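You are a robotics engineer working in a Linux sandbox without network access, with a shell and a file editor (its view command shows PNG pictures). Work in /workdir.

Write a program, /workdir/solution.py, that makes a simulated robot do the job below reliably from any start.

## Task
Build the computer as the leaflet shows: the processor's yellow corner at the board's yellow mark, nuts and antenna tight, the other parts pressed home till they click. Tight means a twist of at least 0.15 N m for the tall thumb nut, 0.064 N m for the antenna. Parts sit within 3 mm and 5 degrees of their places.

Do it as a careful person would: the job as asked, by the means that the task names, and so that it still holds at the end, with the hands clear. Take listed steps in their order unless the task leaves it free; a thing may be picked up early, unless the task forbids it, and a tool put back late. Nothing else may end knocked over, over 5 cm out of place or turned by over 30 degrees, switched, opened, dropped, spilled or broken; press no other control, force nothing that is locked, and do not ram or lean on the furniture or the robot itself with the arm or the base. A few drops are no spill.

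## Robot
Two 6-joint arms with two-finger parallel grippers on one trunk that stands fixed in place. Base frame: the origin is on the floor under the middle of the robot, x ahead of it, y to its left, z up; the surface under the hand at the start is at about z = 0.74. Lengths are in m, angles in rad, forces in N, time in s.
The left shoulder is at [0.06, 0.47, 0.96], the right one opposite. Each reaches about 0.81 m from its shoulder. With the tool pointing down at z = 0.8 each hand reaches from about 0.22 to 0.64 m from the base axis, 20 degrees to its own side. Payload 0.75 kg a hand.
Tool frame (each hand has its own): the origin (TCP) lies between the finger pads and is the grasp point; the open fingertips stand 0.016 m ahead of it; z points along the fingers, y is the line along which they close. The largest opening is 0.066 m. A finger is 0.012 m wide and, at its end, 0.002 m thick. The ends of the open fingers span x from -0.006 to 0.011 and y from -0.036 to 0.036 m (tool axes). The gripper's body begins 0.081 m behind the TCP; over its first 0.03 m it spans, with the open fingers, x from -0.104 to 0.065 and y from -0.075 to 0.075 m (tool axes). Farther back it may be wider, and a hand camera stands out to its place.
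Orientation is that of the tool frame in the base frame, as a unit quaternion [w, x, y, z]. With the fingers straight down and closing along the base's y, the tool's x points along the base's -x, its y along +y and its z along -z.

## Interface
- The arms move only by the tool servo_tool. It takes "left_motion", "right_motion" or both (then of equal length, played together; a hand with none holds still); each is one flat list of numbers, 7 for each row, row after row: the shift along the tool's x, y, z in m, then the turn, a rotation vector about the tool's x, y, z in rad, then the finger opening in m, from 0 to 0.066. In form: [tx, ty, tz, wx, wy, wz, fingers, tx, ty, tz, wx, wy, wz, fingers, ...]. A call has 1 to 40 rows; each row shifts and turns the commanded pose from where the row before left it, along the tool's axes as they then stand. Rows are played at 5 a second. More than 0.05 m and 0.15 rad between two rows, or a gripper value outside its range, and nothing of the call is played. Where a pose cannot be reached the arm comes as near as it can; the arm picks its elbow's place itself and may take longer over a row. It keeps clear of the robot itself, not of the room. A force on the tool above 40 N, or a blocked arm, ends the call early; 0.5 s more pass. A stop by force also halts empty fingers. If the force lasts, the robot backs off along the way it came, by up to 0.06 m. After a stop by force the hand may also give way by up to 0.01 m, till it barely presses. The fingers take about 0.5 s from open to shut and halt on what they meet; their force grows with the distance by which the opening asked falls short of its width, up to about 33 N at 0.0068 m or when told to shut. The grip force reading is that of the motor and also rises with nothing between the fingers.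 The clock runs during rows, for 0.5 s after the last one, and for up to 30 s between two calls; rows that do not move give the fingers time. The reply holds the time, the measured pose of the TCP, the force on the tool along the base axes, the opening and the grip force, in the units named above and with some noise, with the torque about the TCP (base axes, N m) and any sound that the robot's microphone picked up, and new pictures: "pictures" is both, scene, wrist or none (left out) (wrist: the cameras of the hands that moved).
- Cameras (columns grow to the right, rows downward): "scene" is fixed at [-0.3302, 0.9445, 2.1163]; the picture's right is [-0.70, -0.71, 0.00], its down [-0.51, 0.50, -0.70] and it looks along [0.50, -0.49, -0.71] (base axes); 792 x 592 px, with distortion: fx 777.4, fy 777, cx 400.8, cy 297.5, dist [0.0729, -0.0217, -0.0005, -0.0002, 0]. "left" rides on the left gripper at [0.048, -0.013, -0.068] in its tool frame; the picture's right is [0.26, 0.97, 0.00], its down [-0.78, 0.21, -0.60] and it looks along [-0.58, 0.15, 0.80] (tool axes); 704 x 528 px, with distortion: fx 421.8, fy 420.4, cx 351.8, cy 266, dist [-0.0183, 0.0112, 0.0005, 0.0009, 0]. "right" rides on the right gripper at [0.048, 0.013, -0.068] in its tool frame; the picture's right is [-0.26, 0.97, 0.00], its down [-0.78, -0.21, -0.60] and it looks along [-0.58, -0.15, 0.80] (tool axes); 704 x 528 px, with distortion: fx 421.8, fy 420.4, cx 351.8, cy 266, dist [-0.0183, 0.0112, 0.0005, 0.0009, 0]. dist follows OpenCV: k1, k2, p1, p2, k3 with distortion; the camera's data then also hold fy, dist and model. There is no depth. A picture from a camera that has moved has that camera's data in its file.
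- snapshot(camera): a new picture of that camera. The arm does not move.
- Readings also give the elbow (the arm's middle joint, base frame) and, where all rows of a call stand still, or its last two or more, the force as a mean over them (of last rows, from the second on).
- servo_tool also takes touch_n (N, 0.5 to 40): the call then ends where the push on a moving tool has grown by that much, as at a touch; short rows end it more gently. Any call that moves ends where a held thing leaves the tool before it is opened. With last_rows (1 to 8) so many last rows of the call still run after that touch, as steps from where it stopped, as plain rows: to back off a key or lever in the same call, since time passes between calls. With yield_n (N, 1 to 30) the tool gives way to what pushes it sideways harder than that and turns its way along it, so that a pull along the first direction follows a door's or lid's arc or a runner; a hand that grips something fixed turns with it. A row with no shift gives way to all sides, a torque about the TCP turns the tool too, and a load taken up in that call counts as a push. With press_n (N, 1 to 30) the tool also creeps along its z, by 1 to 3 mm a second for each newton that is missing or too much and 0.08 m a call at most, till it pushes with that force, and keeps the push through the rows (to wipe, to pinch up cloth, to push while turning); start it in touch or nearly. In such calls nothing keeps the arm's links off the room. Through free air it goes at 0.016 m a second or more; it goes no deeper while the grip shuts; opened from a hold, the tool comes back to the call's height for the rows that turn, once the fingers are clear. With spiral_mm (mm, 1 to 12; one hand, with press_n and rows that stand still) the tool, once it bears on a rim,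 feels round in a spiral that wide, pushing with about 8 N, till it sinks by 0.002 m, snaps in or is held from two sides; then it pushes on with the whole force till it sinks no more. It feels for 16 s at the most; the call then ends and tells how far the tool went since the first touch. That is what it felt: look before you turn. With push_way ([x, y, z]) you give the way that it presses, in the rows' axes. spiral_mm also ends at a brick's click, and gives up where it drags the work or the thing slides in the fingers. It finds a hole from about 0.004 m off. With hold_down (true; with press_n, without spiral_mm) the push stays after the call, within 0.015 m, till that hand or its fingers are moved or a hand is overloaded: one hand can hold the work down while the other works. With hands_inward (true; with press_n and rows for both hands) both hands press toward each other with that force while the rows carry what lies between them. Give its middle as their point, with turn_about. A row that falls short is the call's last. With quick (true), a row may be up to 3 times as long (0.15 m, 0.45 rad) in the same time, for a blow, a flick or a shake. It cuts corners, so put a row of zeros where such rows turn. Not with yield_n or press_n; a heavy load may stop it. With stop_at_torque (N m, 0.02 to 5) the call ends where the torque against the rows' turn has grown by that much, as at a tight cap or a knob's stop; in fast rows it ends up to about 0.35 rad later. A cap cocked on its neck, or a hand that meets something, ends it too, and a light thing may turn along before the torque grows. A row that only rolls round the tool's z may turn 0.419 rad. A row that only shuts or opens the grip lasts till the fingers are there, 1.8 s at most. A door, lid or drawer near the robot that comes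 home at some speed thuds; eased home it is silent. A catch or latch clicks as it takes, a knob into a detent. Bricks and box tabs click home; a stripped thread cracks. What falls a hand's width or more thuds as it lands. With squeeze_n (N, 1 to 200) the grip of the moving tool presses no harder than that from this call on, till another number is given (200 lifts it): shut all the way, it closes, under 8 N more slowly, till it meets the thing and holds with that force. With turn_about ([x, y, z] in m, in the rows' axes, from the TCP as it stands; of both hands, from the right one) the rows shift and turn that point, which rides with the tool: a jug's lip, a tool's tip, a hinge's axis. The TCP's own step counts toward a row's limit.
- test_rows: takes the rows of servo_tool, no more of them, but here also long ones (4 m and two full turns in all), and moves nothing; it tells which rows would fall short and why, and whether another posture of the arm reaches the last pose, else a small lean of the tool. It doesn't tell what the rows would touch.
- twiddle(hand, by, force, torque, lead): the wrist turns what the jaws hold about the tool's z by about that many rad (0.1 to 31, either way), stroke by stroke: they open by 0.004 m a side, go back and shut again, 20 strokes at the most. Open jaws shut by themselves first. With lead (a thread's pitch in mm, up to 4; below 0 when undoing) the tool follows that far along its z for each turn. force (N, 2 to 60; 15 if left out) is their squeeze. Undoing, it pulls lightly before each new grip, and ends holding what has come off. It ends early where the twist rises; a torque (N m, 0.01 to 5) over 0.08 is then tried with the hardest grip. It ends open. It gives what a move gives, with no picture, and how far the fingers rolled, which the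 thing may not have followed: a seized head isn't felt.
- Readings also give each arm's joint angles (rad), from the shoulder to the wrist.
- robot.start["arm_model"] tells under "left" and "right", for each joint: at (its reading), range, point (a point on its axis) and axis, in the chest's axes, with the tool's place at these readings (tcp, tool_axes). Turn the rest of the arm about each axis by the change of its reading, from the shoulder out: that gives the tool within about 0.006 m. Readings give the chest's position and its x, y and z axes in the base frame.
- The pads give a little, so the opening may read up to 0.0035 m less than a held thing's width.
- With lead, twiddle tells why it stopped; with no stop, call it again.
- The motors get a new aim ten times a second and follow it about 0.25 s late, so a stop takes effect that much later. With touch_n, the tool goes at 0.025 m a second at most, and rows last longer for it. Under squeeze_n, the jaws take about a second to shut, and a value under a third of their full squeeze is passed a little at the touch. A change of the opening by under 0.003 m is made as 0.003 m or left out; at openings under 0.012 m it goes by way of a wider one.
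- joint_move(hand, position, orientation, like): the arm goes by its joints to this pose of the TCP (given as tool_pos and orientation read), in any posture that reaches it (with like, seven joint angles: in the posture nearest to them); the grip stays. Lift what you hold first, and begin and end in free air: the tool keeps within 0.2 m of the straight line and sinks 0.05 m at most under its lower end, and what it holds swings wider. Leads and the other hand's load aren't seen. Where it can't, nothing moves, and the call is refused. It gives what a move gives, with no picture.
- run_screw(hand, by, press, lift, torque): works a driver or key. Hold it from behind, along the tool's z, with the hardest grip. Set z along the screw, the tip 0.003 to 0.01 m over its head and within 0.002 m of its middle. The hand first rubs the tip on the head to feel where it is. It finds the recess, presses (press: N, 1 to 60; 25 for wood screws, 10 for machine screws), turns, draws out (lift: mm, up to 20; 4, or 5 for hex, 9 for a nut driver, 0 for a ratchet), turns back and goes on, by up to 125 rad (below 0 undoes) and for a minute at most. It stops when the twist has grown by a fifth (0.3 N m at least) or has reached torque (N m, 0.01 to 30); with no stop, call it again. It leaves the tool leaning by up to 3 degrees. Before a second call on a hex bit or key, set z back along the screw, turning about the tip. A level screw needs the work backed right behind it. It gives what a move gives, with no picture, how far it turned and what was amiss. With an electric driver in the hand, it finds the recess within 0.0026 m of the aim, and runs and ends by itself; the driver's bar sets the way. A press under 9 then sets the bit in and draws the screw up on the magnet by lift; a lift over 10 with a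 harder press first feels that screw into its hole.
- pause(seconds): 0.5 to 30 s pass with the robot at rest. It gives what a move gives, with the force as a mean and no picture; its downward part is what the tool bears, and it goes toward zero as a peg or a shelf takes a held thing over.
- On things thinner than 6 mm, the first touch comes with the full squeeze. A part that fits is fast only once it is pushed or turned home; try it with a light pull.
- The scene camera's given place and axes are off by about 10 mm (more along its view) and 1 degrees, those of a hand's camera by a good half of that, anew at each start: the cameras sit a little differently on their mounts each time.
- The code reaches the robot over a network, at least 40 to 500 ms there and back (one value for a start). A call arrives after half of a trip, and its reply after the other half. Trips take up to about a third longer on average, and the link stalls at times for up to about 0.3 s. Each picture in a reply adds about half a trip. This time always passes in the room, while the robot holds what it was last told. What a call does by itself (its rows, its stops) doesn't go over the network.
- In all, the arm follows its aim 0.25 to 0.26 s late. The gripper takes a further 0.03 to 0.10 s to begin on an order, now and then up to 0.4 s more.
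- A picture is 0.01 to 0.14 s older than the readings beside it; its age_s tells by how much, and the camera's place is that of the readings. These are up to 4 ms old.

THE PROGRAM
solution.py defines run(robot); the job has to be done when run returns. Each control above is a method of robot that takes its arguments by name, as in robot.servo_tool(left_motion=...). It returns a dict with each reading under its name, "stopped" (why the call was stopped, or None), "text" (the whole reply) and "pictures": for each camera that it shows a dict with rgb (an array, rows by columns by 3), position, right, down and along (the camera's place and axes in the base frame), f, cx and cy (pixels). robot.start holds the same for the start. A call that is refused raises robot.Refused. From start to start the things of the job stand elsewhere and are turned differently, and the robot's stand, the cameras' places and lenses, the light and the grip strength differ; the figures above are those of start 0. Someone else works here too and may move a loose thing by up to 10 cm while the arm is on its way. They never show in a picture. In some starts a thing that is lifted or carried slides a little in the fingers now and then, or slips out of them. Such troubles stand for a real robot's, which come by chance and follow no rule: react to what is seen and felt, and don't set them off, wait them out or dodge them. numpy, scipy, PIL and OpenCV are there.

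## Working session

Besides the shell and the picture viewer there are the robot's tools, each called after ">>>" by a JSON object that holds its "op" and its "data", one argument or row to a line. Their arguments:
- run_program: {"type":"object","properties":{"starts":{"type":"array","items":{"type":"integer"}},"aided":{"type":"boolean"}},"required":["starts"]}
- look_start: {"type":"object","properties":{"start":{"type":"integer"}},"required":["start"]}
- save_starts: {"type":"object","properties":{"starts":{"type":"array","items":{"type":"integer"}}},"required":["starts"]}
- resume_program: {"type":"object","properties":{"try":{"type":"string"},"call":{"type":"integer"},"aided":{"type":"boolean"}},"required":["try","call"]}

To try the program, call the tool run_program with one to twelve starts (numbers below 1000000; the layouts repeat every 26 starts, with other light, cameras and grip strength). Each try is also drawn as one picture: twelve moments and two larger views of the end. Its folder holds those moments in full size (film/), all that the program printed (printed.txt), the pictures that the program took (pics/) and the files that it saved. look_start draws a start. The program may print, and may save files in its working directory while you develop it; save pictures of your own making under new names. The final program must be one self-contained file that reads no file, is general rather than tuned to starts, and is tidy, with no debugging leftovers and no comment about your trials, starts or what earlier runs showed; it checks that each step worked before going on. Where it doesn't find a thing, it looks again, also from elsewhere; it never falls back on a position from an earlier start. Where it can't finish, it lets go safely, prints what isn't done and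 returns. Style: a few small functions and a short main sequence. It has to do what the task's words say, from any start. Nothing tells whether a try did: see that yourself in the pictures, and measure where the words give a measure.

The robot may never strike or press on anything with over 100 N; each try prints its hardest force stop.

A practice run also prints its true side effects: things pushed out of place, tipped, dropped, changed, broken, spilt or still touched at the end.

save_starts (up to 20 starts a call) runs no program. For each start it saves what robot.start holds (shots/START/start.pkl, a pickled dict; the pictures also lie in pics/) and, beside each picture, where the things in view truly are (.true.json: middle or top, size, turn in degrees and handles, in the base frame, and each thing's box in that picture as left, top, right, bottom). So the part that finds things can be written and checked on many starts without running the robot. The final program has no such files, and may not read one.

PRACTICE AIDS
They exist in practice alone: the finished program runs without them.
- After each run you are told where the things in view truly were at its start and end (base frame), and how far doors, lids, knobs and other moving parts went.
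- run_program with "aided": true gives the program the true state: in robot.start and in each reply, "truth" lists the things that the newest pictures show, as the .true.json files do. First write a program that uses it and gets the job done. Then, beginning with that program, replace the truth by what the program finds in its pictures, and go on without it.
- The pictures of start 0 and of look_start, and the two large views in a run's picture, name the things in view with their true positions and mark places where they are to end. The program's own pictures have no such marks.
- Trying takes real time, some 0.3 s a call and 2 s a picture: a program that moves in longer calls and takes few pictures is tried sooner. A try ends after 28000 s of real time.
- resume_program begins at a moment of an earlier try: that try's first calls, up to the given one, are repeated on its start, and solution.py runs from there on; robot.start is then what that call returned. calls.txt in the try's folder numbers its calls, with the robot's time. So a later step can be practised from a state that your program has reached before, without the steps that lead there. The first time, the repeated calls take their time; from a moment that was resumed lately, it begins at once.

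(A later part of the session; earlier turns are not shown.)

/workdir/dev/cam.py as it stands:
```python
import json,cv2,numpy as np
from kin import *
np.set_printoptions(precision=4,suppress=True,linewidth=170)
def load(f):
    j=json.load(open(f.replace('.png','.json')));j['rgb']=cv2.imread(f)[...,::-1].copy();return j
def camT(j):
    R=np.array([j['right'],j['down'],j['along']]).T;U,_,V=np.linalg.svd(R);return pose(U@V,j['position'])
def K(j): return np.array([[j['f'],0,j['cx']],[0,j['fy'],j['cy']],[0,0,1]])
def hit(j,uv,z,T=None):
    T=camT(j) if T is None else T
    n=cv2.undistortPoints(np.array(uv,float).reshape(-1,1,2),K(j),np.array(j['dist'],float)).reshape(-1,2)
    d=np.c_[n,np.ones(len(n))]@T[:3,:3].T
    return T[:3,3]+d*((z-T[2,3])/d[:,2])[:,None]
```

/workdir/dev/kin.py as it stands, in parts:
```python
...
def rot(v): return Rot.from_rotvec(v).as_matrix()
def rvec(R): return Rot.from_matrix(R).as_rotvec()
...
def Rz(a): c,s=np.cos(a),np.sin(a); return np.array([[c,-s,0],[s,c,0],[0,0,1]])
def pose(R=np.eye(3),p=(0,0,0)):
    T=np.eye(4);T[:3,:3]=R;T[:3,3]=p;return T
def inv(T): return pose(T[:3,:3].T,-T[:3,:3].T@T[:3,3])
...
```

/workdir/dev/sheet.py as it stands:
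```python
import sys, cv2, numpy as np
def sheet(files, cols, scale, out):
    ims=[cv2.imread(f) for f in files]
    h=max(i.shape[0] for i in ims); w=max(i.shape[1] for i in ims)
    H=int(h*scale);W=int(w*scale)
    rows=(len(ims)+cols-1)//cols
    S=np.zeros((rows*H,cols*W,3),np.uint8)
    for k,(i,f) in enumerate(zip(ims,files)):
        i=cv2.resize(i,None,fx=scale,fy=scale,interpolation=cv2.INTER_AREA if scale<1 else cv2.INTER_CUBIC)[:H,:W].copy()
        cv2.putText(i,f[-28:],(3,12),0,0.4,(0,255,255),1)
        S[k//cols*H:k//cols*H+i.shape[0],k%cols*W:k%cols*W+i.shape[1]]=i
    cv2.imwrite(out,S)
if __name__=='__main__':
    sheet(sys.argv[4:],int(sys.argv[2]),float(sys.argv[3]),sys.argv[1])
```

>>> {"op": "run_program", "data": {
  "starts": [0]
}}

```text
start 0: the program ran to its end; ended at 256 s after 66 calls; force stops 0; side effects: none; picture: runs/005_start0/film.png
truly, at the start (base frame, m): processor middle [0.683, 0.276, 0.759], turned -75.0 degrees; cooler middle [0.758, 0.378, 0.754], turned -78.0 degrees; tall thumb nut middle [0.635, 0.505, 0.76], turned -124.0 degrees; tall thumb nut middle [0.45, 0.477, 0.76], turned -79.0 degrees; cooler fan middle [0.634, 0.353, 0.748], turned -94.0 degrees; red memory stick middle [0.468, 0.359, 0.763], turned -99.0 degrees; white memory stick middle [0.474, 0.396, 0.763], turned -99.0 degrees; white memory stick middle [0.462, 0.321, 0.763], turned -99.0 degrees; red memory stick middle [0.456, 0.284, 0.763], turned -99.0 degrees; graphics card middle [0.71, -0.279, 0.782], turned -95.0 degrees; sound card middle [0.661, -0.275, 0.773], turned -95.0 degrees; teal drive middle [0.565, -0.153, 0.794], turned -90.0 degrees; teal drive middle [0.565, -0.201, 0.794], turned -90.0 degrees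; purple heat sink middle [0.535, -0.275, 0.748], turned -128.0 degrees; yellow flash stick middle [0.331, -0.16, 0.77], turned -69.0 degrees; antenna middle [0.352, -0.217, 0.801], turned -69.0 degrees
truly, at the end (base frame, m): processor middle [0.69, 0.294, 0.759], turned -94.0 degrees; cooler middle [0.758, 0.378, 0.754], turned -78.0 degrees; tall thumb nut middle [0.634, 0.508, 0.76], turned -122.0 degrees; tall thumb nut middle [0.45, 0.477, 0.76], turned -79.0 degrees; cooler fan middle [0.652, 0.478, 0.748], turned -67.0 degrees; red memory stick middle [0.474, 0.389, 0.763], turned -86.0 degrees; white memory stick middle [0.472, 0.427, 0.763], turned -86.0 degrees; white memory stick middle [0.477, 0.351, 0.763], turned -86.0 degrees; red memory stick middle [0.48, 0.313, 0.763], turned -86.0 degrees; graphics card middle [0.71, -0.279, 0.782], turned -95.0 degrees; sound card middle [0.661, -0.275, 0.773], turned -95.0 degrees; teal drive middle [0.425, 0.035, 0.802], turned -145.0 degrees; teal drive middle [0.385, 0.009, 0.798], turned -145.0 degrees; purple heat sink middle [0.535, -0.275, 0.748], turned -128.0 degrees; yellow flash stick middle [0.331, -0.16, 0.77], turned -69.0 degrees; antenna middle [0.352, -0.217, 0.801], turned -72.0 degrees
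93] err [-3.5669  1.875   3.3084] rot [-0.1744  0.3657  0.1347] None 172.9
left [0.6277 0.2802 0.791 ] q [-0.3308  0.8421  1.2018  0.036   0.7501 -0.0892] err [-3.6261 -0.6904  2.1925] rot [-0.0247  0.4897  0.2764] None 175.1
left [0.6808 0.3106 0.8113] q [-0.2488  0.8346  1.2314 -0.0179  0.4642  2.4676] err [-0.478  -2.6005 -1.1777] rot [-0.4276  0.3597 -0.1149] None 180.2
left [0.6541 0.2423 0.804 ] q [-0.3819  0.9138  1.0362  0.0733  0.7604 -1.5589] err [-0.8465 -0.4526  2.6316] rot [-0.3169 -0.0289  0.0022] None 187.4
left [0.6607 0.3785 0.7973] q [-0.1469  0.7845  1.3489 -0.0275  0.4853  0.052 ] err [ -5.7045  -2.9045 -21.3072] rot [ 0.0513  2.4807 -0.0205] None 191.0
left [0.6865 0.4551 0.8042] q [ 0.0167  0.782   1.4259 -0.5529  0.2443  2.0765] err [ -3.271   -6.7099 -16.953 ] rot [-0.7661  1.554  -0.0459] None 194.7
left [0.7422 0.424  0.826 ] q [-0.0411  0.9252  1.0522 -0.2106  0.4436  2.7302] err [-1.1182 -0.8391  0.8769] rot [-0.4908  0.2226 -0.0451] None 197.8
left [0.687  0.3258 0.814 ] q [-0.2397  0.8061  1.3358  0.163   0.2723 -1.428 ] err [ -5.0649   1.2364 -22.0079] rot [0.1371 2.179  0.1845] None 204.8
left [0.5928 0.3514 0.788 ] q [-0.2224  0.7681  1.3253  0.0121  0.8743 -0.0533] err [ -6.9672  -1.7126 -19.2107] rot [-0.009   1.9445  0.1947] None 208.3
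left [0.6374 0.3812 0.8097] q [-0.1479  0.6923  1.4823 -0.0328  0.4432  2.6676] err [ -5.7212  -2.4549 -19.2068] rot [-0.3356  1.9241  0.2433] None 213.7
left [0.6213 0.3146 0.8023] q [-0.2761  0.8737  1.0653  0.0204  1.03   -1.5071] err [-1.4212  0.5478  1.6475] rot [-0.4707  0.022  -0.2359] None 221.0
left [0.3834 0.3331 0.8687] q [-0.4011  0.1694  2.0337  0.0011  0.939  -0.2259] err [-0.6821  0.5359 -6.1846] rot [0.2041 1.0177 0.13  ] None 224.8
left [0.4591 0.4097 0.8526] q [-0.15    0.3413  1.8337  0.0003  0.9656  1.5955] err [-2.4881 -2.2457  3.3774] rot [-0.4533 -0.5301  0.0956] None 228.7
left [0.4709 0.2703 0.8526] q [-0.4523  0.491   1.5811 -0.0006  1.0704 -1.8488] err [-0.2119  0.4457  2.8774] rot [-0.4986 -0.1191 -0.2274] None 234.9
left [0.471  0.3976 0.8832] q [-0.1738  0.1042  2.1793 -0.0032  0.334   2.6175] err [-1.3375 -1.4029 -7.6559] rot [-0.294   1.176   0.0968] None 242.6
left [0.3989 0.4667 0.8006] q [-0.012   0.2032  2.3425  0.0124  0.3345 -0.0178] err [ 2.9295 -3.8417  4.2817] rot [-0.3649 -0.8711 -0.7418] None 248.2
left [0.4485 0.5053 0.8197] q [ 0.1223  0.2137  2.33   -0.6783  0.0991 -2.9031] err [-0.5802 -4.6212  1.5932] rot [-1.7501 -0.4262  0.5401] None 255.2
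```

```bash
cd /workdir; head -c 1500 runs/005_start0/printed.txt; echo; python3 - <<'E'
import pickle,cv2,os
L=pickle.load(open('runs/005_start0/log.pkl','rb'))
os.makedirs('dev/m',exist_ok=True);k=0
for l in L:
    if l['tag']:
        p=l['r']['pictures'][l['side']];cv2.imwrite(f'dev/m/{k:02d}.png',p['rgb'][...,::-1]);k+=1
print(k)
E
python3 dev/sheet.py dev/s.png 5 0.45 $(ls dev/m/*.png | head -27)
```

```text
{'stopped': None, 'text': 'every row is in reach', 'every row is in reach': '', 'pictures': {}}
{'stopped': None, 'text': 'left hand would fall short: row 1 (row 1: the arm is stretched; short by 0.211 m and 0.0 rad; no clear posture reaches the last pose from here)', 'left hand would fall short': 'row 1 (row 1: the arm is stretched; short by 0.211 m and 0.0 rad; no clear posture reaches the last pose from here)', 'pictures': {}}
right [ 0.35 -0.4   1.  ] q [ 0.2368 -0.1773  1.9703 -0.      1.3486 -0.1122] err [ 0.3  2.2 -3.3] rot [ 0.5776  0.6836 -0.077 ] None 3.4
left [0.4603 0.0562 0.9143] q [-0.8081  0.8138  0.7888  0.0178  1.4543 -0.7221] err [0.814  1.2976 3.5273] rot [ 0.0362 -0.254   0.0734] None 5.7
left [0.5086 0.1083 0.8433] q [-0.6832  0.7907  1.0804  0.0152  1.0968 -0.0771] err [ -2.0234  -0.5423 -10.285 ] rot [ 0.8217  0.9615 -0.1156] None 8.1
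left [0.5738 0.0807 0.7939] q [-0.6531  1.0299  0.8173  0.0188  0.9464 -0.3987] err [-3.2598 -0.2171  2.6147] rot [ 0.37    0.3975 -0.3761] None 10.2
left [0.6004 0.1782 0.7976] q [-0.4848  0.9486  0.9478 -0.0381  0.9852  0.8421] err [-11.4965 -23.1232  -9.7262] rot [-1.2458  1.0177  0.1941] None 13.4
left [0.5997 0.1777 0.7958] q [-0.4822  0.8896  1.0901 -0.0602  0.8154  1.7331] err [-15.4015 -26.5661  -3.8948] rot [-1.8401  1.8087 -0.083 ] None 16.4
left [0.6089 0.1757 0.9344] q [-0.446   0.609   1.2114 -0.2158  0.7364  2.8105] err [ -1.6194  -2.1062 -19.8109] rot [0.6159 2.1022 0.0831] None 19.7
left [0.6471 0.1314 0.84
59
```

View /workdir/dev/s.png

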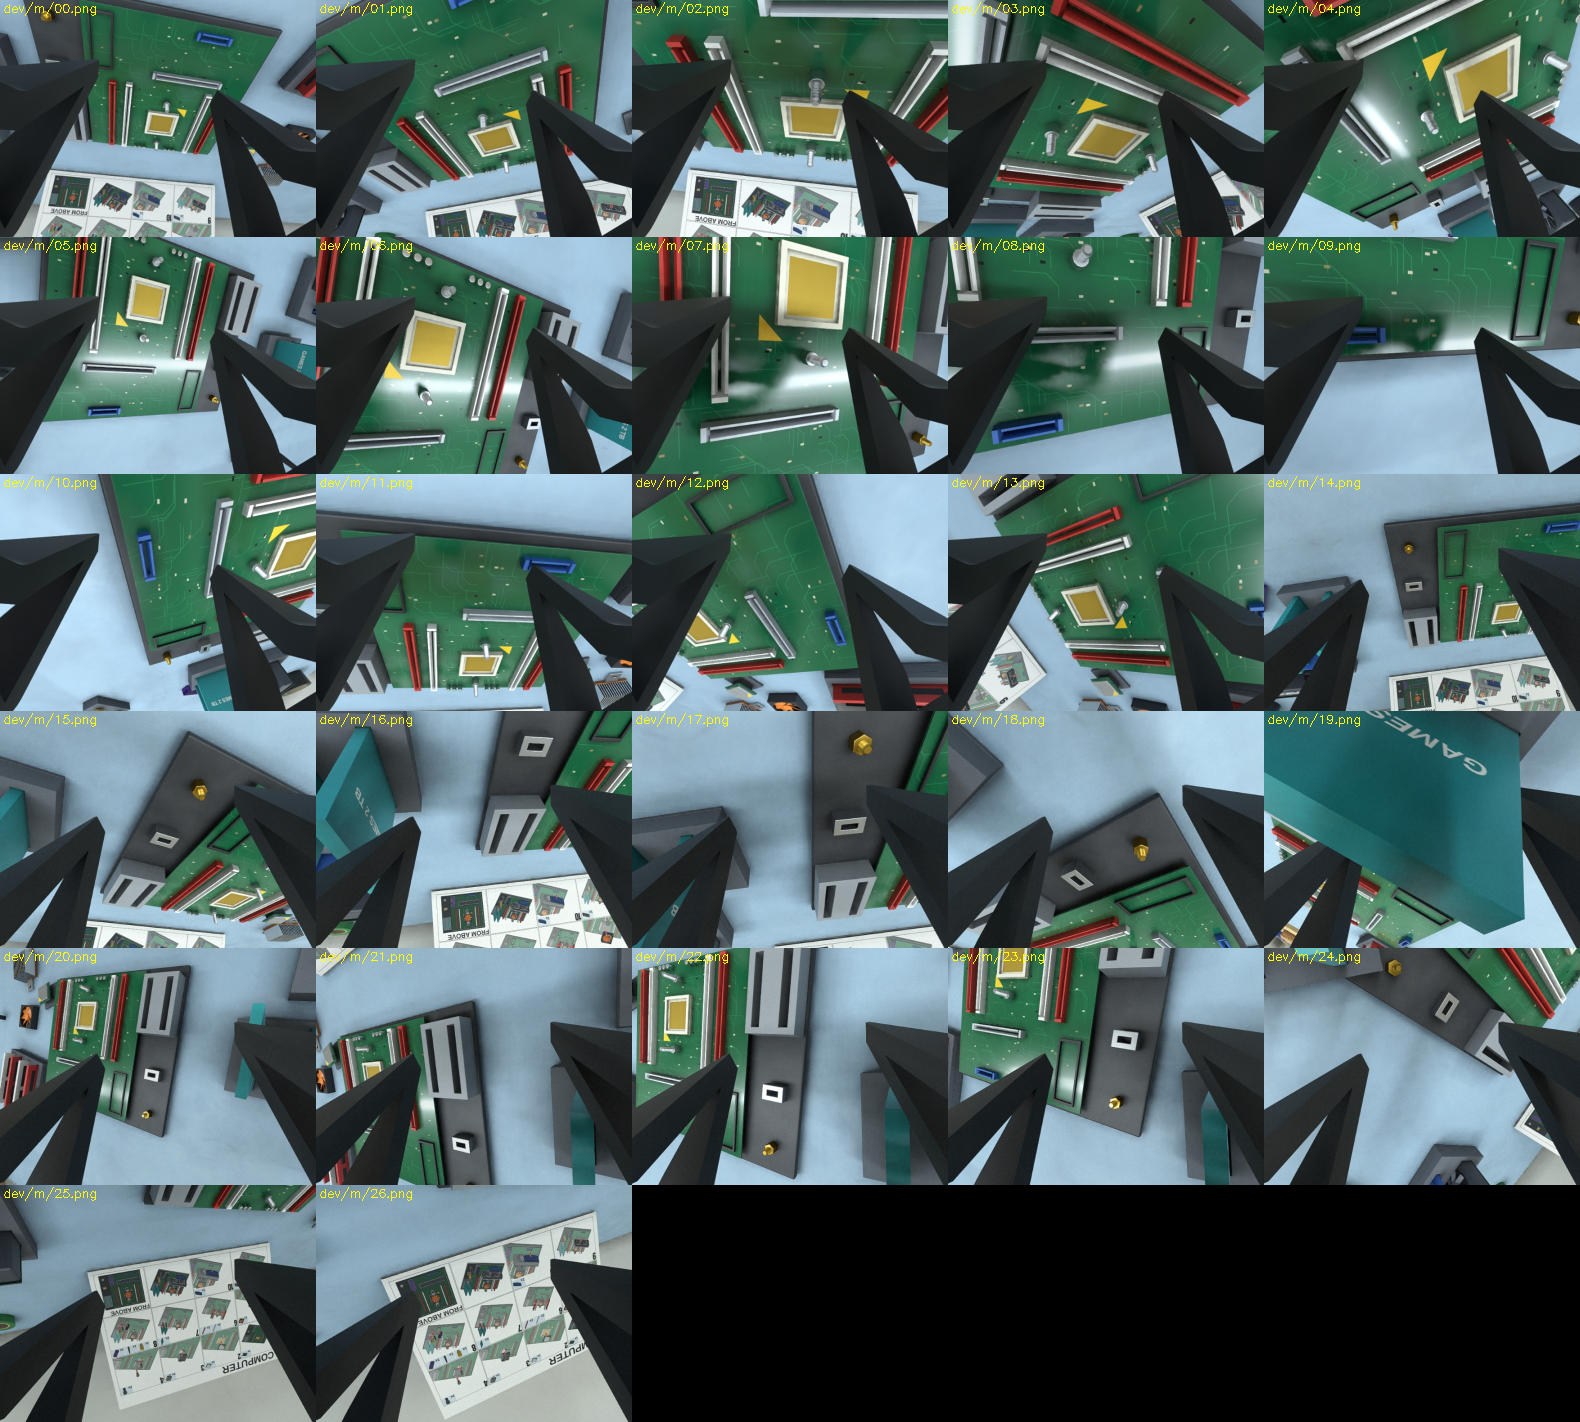

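```bash
cd /workdir; python3 dev/sheet.py dev/s.png 6 0.4 $(ls dev/m/*.png | tail -32); python3 - <<'E'
import cv2,numpy as np
a=cv2.imread('dev/m/26.png')
M=cv2.getPerspectiveTransform(np.float32([(600,400),(285,522),(146,210),(618,57)]),np.float32([(200,0),(1300,0),(1300,900),(0,900)]))
b=cv2.warpPerspective(a,M,(1320,920),flags=cv2.INTER_LANCZOS4)
cv2.imwrite('dev/s2.png',b[:,500:])
E
```

```text
(no output)
```

View /workdir/dev/s.png

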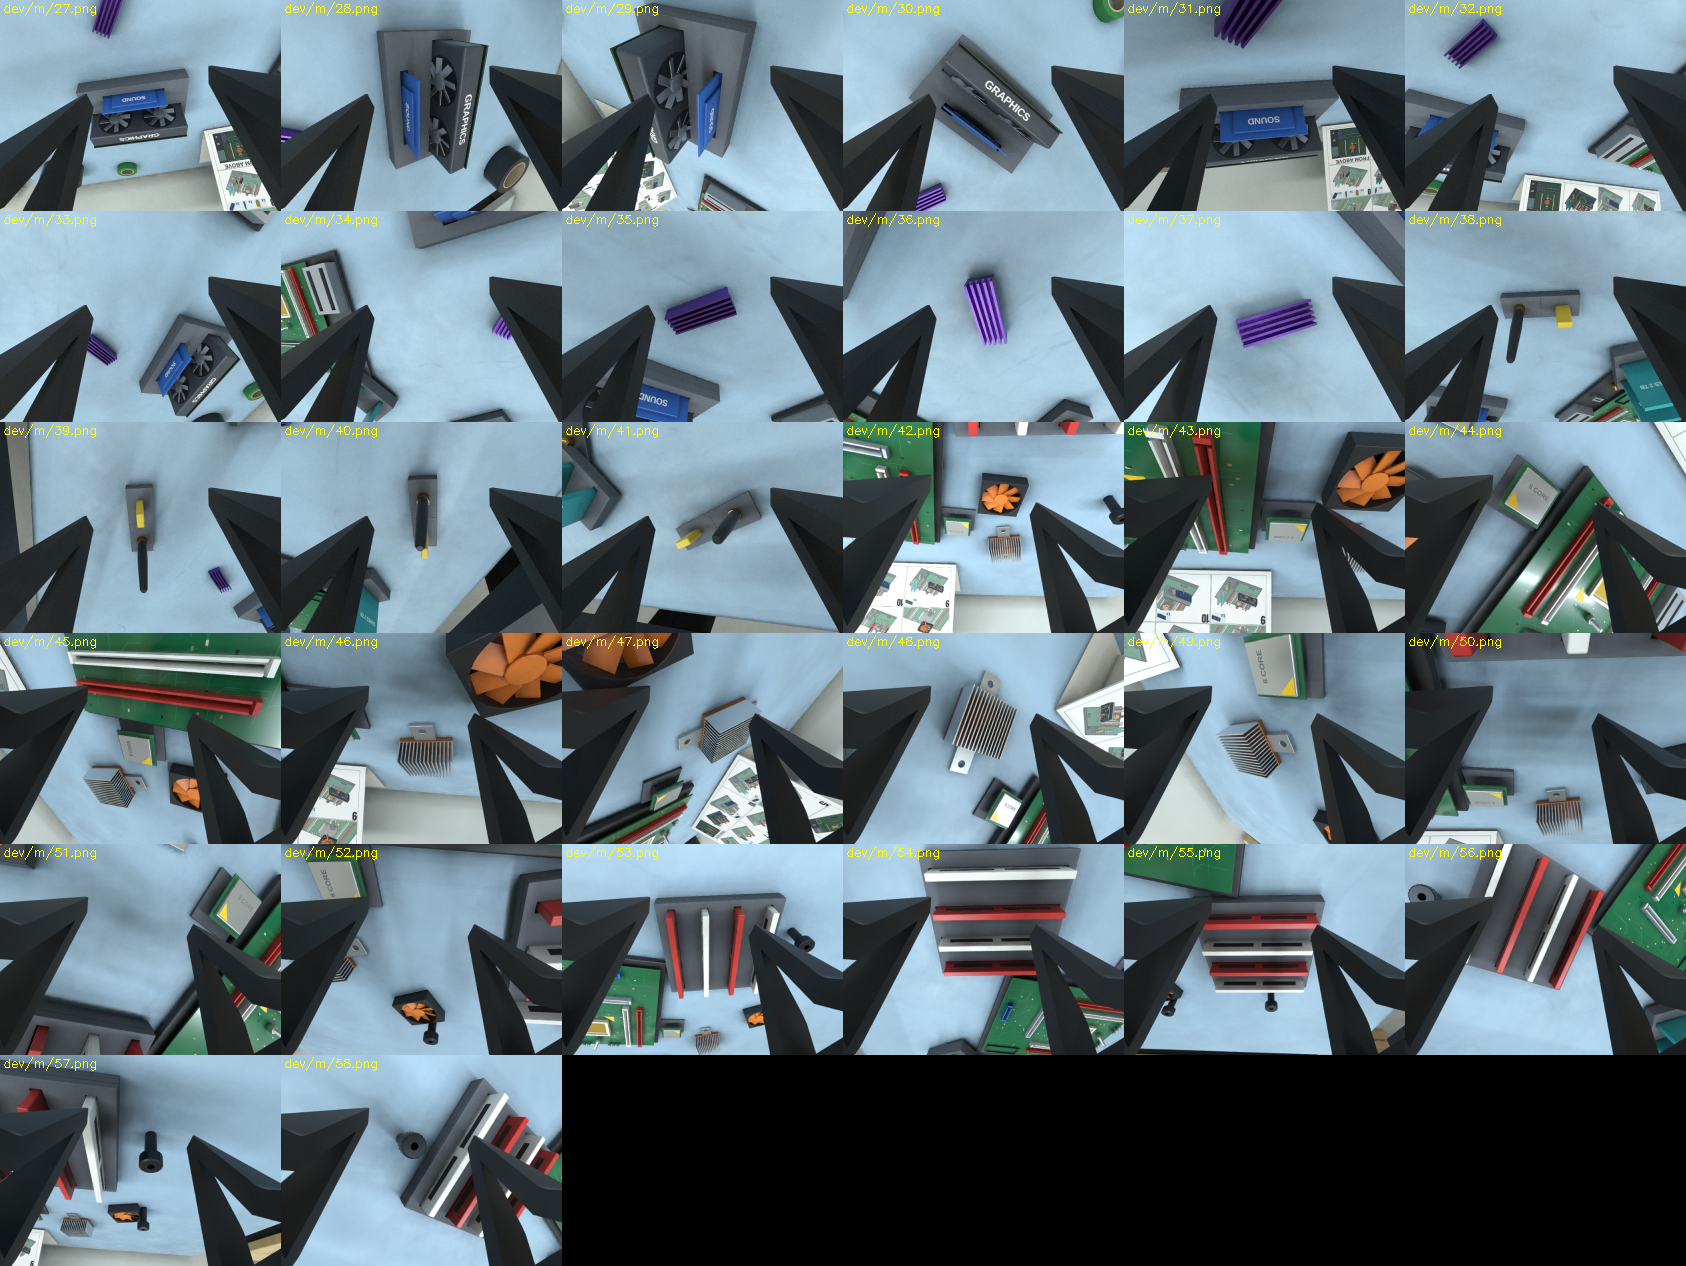

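View /workdir/dev/s2.png

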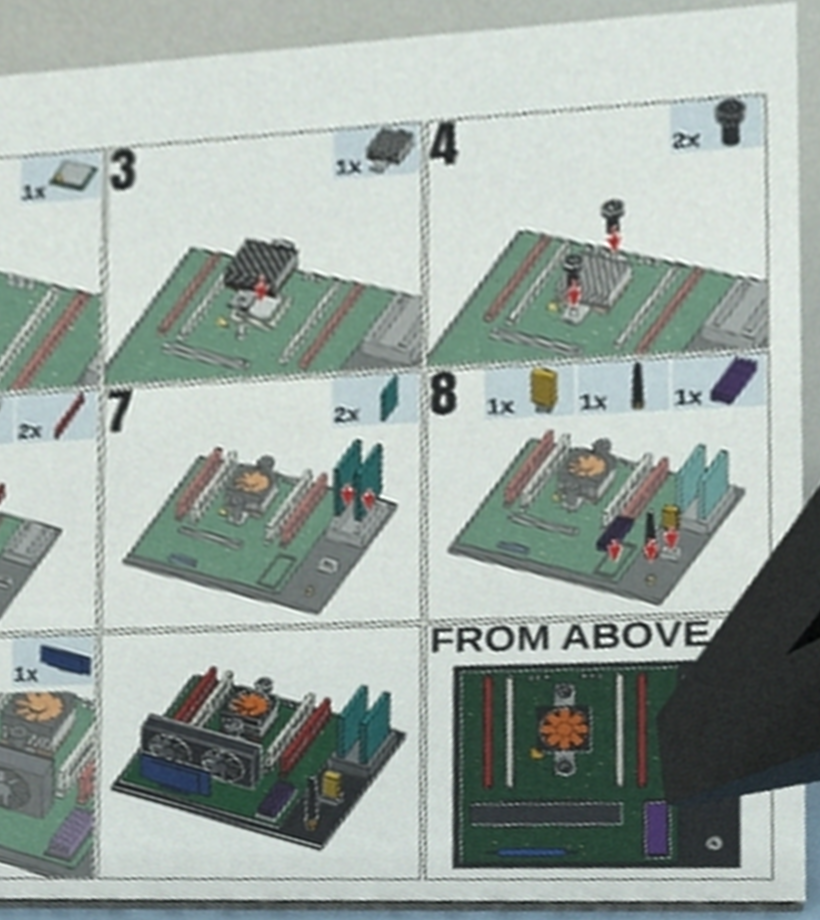

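```bash
cd /workdir; ls runs/005_start0/film; python3 -c "
import cv2;a=cv2.imread('runs/005_start0/film.png');print(a.shape)"
```

```text
00_0s.png
01_20s.png
02_39s.png
03_50s.png
04_70s.png
05_89s.png
06_109s.png
07_137s.png
08_165s.png
09_187s.png
10_221s.png
11_256s.png
(1000, 1280, 3)
```

View /workdir/runs/005_start0/film.png

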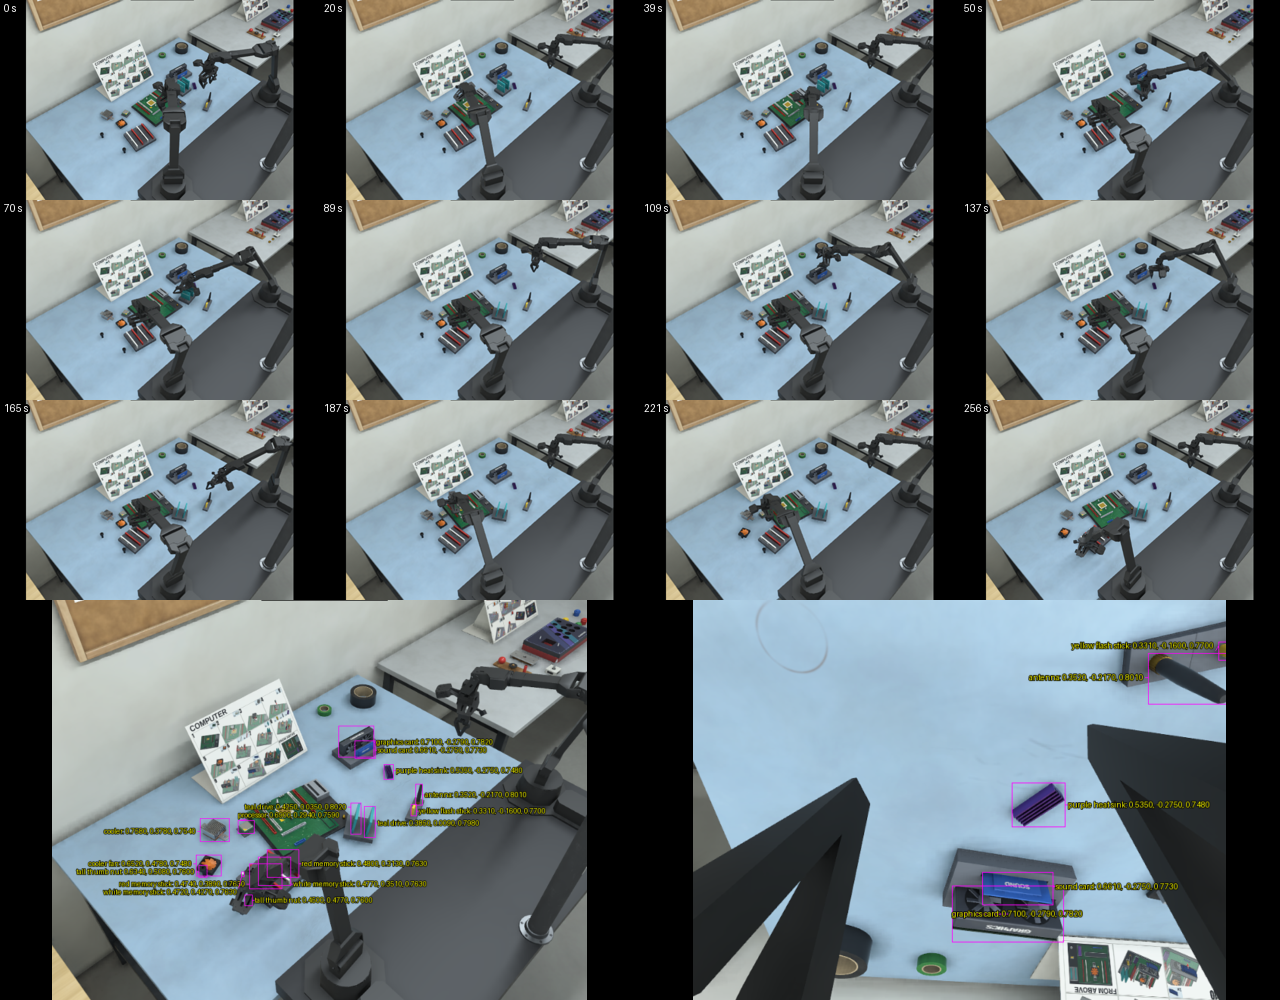

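```bash
cd /workdir; python3 dev/sheet.py dev/s.png 2 1.1 dev/m/05.png dev/m/07.png dev/m/22.png dev/m/17.png
```

```text
(no output)
```

View /workdir/dev/s.png

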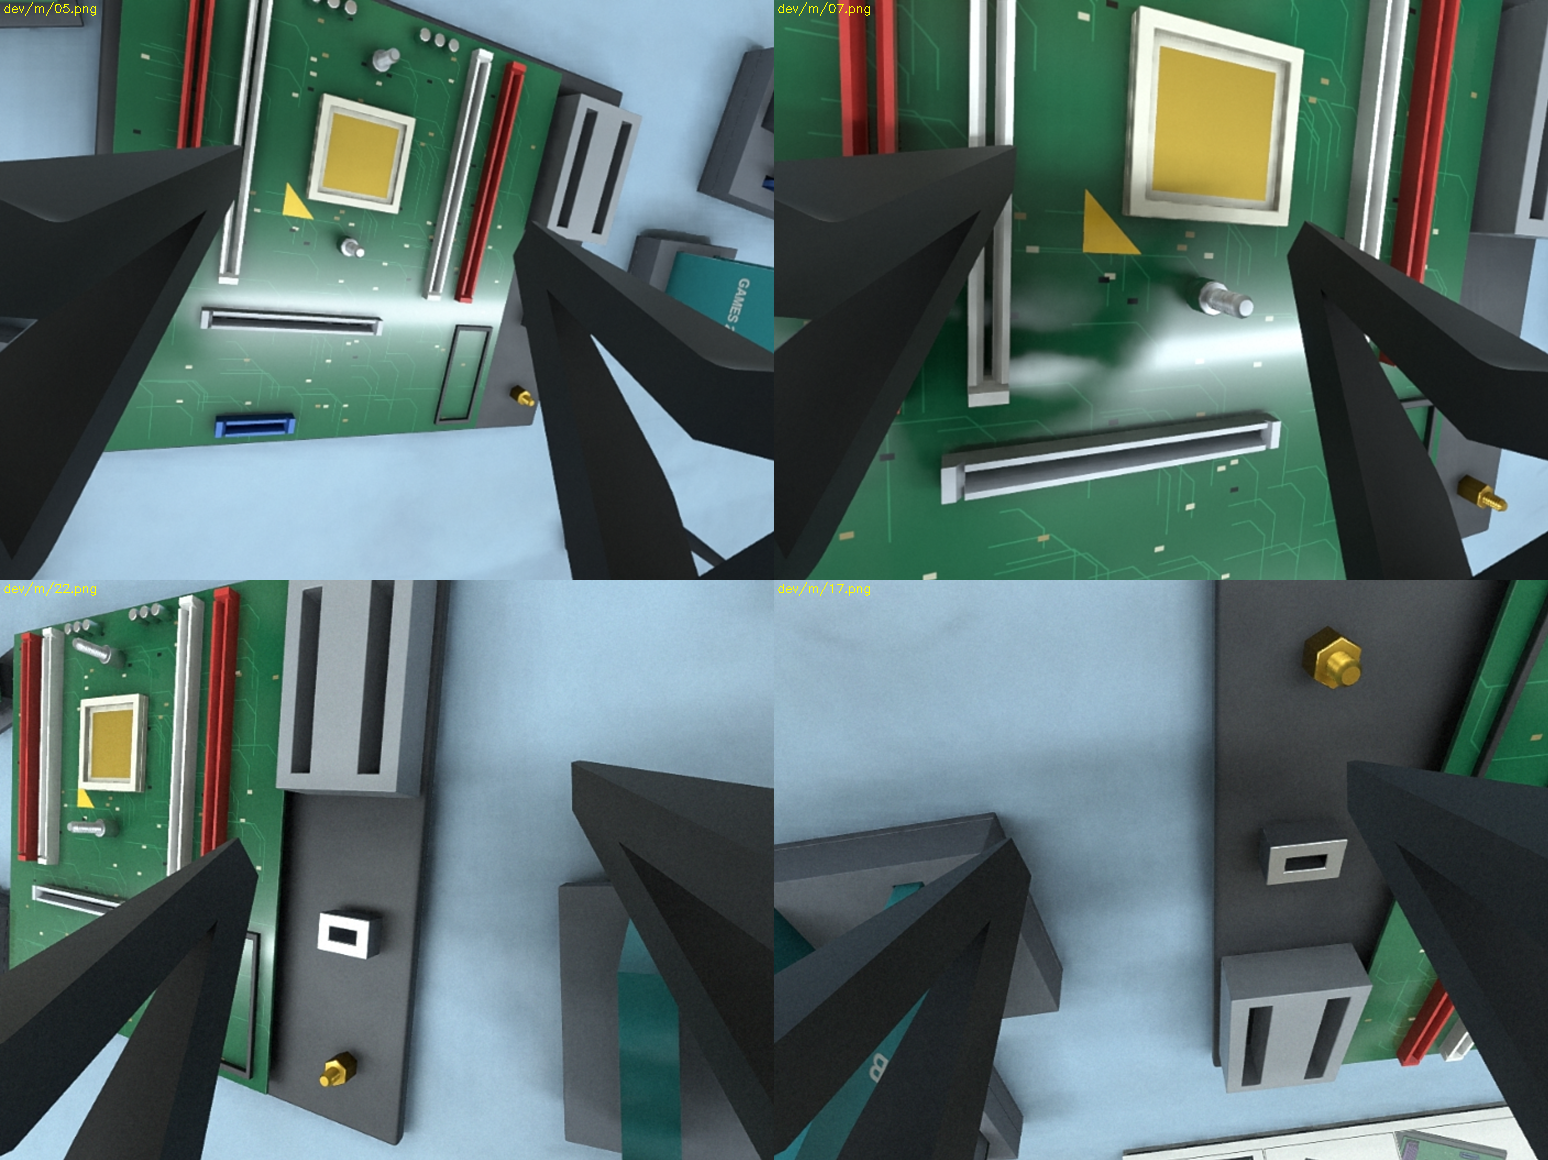

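```bash
cd /workdir/dev; cat > ba0.py <<'E'
from cam import *
import pickle
from scipy.optimize import least_squares
L=[l for l in pickle.load(open('../runs/005_start0/log.pkl','rb')) if l['tag']]
pics=[l['r']['pictures'][l['side']] for l in L]
P=dict(so=24,zs=17,rl=70,rx=0,wl=60,wr=-60,dl=80,dr=-80,zr=22,gx=-100,g0=60,g1=-30,zg=22,bx=-160,b0=50,b1=20,st=45,zt=40,cx0=-35,cx1=50,cy0=-120,cy1=-170,zc=40,tx0=-185,tx1=75,ty1=-180,zy=8,px0=-180,px1=70,py1=-115,zp=12,hx0=-160,hx1=-90,hy0=-80,hy1=-110,zh=15,ax=-140,ay=-150,za=30,ux=-75,uy=-148,zu=20,ua=7,ub=10,t0=-25,t1=-40,t2=25,t3=40,s0=-133,s1=-157,sx=-30,ty0=110,py0=105)
obs={5:[('so,so,zs',323,94),('so,-so,zs',415,117),('-so,-so,zs',398,212),('-so,so,zs',308,197),('rx+rl,wr,zr',485,50),('rx-rl,wr,zr',433,297),('rx+rl,dr,zr',519,63),('rx-rl,dr,zr',465,300),('rx-rl,wl,zr',228,281),
('gx,g0,zg',203,319),('gx,g1,zg',381,327),('bx,b0,zg',217,428),('bx,b1,zg',294,425),('st,0,zt',393,54),('-st,0,zt',358,252),('cx1,cy0,zc',582,94),('cx1,cy1,zc',641,113),('cx0,cy1,zc',604,243),
('tx1,ty1,zy',622,93),('tx0,ty1,zy',533,424),('px0,py1,zp',477,427),('px1,py1,zp',561,71),('hx1,hy0,zh',455,324),('hx1,hy1,zh',492,326),('hx0,hy1,zh',470,419),('hx0,hy0,zh',435,421),('ax,ay,za',532,402),('t0,t3,zp',287,182),('t1,t3,zp',283,214),('t1,t2,zp',314,219)],
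7:[(a,x-774,y) for a,x,y in [('so,so,zs',1140,7),('so,-so,zs',1303,49),('-so,-so,zs',1288,225),('-so,so,zs',1130,214),('t0,t3,zp',1086,189),('t1,t3,zp',1084,252),('t1,t2,zp',1141,254),('-st,0,zt',1245,306),('gx,g0,zg',942,485),('gx,g1,zg',1280,434),('rx-rl,wl,zr',989,404),('ax,ay,za',1502,505)]],
22:[(a,x,y-580) for a,x,y in [('cx0,cy0,zc',277,787),('cx0,cy1,zc',397,791),('sx,s0,zc',301,772),('sx,s1,zc',368,773),('ux+ua,uy+ub,zu',320,911),('ux+ua,uy-ub,zu',371,920),('ux-ua,uy-ub,zu',367,957),('ux-ua,uy+ub,zu',318,947),('ax,ay,za',326,1082),('tx0,ty1,zy',400,1143),('px0,py1,zp',267,1093),('so,so,zs',82,699),('so,-so,zs',140,694),('-so,-so,zs',135,792),('-so,so,zs',79,788),('rx+rl,wr,zr',187,597),('rx+rl,dr,zr',224,589),('rx+rl,dl,zr',28,633),('rx-rl,dl,zr',25,858),('rx+rl,wl,zr',48,628),('rx-rl,wl,zr',46,862),('st,0,zt',76,645),('-st,0,zt',70,828),('gx,g0,zg',34,892)]],
17:[(a,x-774,y-580) for a,x,y in [('ax,ay,za',1352,676),('ux-ua,uy-ub,zu',1269,846),('ux-ua,uy+ub,zu',1347,839),('ux+ua,uy+ub,zu',1339,877),('ux+ua,uy-ub,zu',1267,884),('cx0,cy1,zc',1230,1001),('cx0,cy0,zc',1371,985),('cx1,cy0,zc',1335,1082),('cx1,cy1,zc',1226,1092),('sx,s1,zc',1259,1006),('sx,s0,zc',1340,997),('rx+rl,dr,zr',1408,1064),('rx+rl,wr,zr',1453,1060)]]}
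ks=list(P);B=pose(Rz(-0.05),(0.635,0.074,0.74));ids=list(obs)
def res(v):
    p=dict(zip(ks,v));r=[0.02*(v[:len(ks)]-np.array(list(P.values()))),[(p['rl']-70)*5,(p['zp']-12)*5]]
    for i,k in enumerate(ids):
        w=v[len(ks)+6*i:][:6];j=pics[k];T=inv(camT(j)@pose(rot(w[:3]),w[3:]))@B
        X=np.array([eval(o[0],p) for o in obs[k]],float)/1000
        u=cv2.projectPoints(X,rvec(T[:3,:3]),T[:3,3],K(j),np.array(j['dist']))[0][:,0]
        r.append((u-np.array([o[1:] for o in obs[k]])/1.1).ravel())
    return np.concatenate(r)
s=least_squares(res,np.r_[list(P.values()),np.zeros(6*len(ids))],x_scale=np.r_[np.ones(len(ks)),np.ones(6*len(ids))*.003])
print(np.sqrt(np.mean(s.fun**2)),{k:round(float(v),1) for k,v in zip(ks,s.x)});print(s.x[len(ks):].reshape(-1,6))
E
python3 ba0.py
```

```text
0.5651982538602516 {'so': 25.1, 'zs': 17.7, 'rl': 70.0, 'rx': -1.6, 'wl': 58.8, 'wr': -58.8, 'dl': 81.6, 'dr': -82.7, 'zr': 18.0, 'gx': -90.8, 'g0': 69.0, 'g1': -28.4, 'zg': 19.0, 'bx': -151.3, 'b0': 56.2, 'b1': 14.9, 'st': 46.4, 'zt': 35.4, 'cx0': -21.5, 'cx1': 63.0, 'cy0': -126.1, 'cy1': -181.4, 'zc': 24.5, 'tx0': -170.9, 'tx1': 79.9, 'ty1': -184.8, 'zy': 1.1, 'px0': -164.2, 'px1': 74.8, 'py1': -119.6, 'zp': 12.0, 'hx0': -156.4, 'hx1': -88.3, 'hy0': -81.8, 'hy1': -110.7, 'zh': 14.2, 'ax': -141.9, 'ay': -156.7, 'za': 20.7, 'ux': -80.4, 'uy': -156.7, 'zu': 13.6, 'ua': 7.9, 'ub': 12.2, 't0': -19.3, 't1': -35.5, 't2': 19.1, 't3': 35.2, 's0': -137.5, 's1': -169.4, 'sx': -15.2, 'ty0': 110.0, 'py0': 105.0}
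[[-0.0102 -0.0633  0.0135  0.0475  0.005   0.0221]
 [-0.0345 -0.0476  0.0353  0.0489  0.0023  0.0243]
 [ 0.0261 -0.0108 -0.0599  0.039  -0.0016 -0.0149]
 [-0.0207  0.0328 -0.03   -0.0489 -0.003   0.0097]]
```

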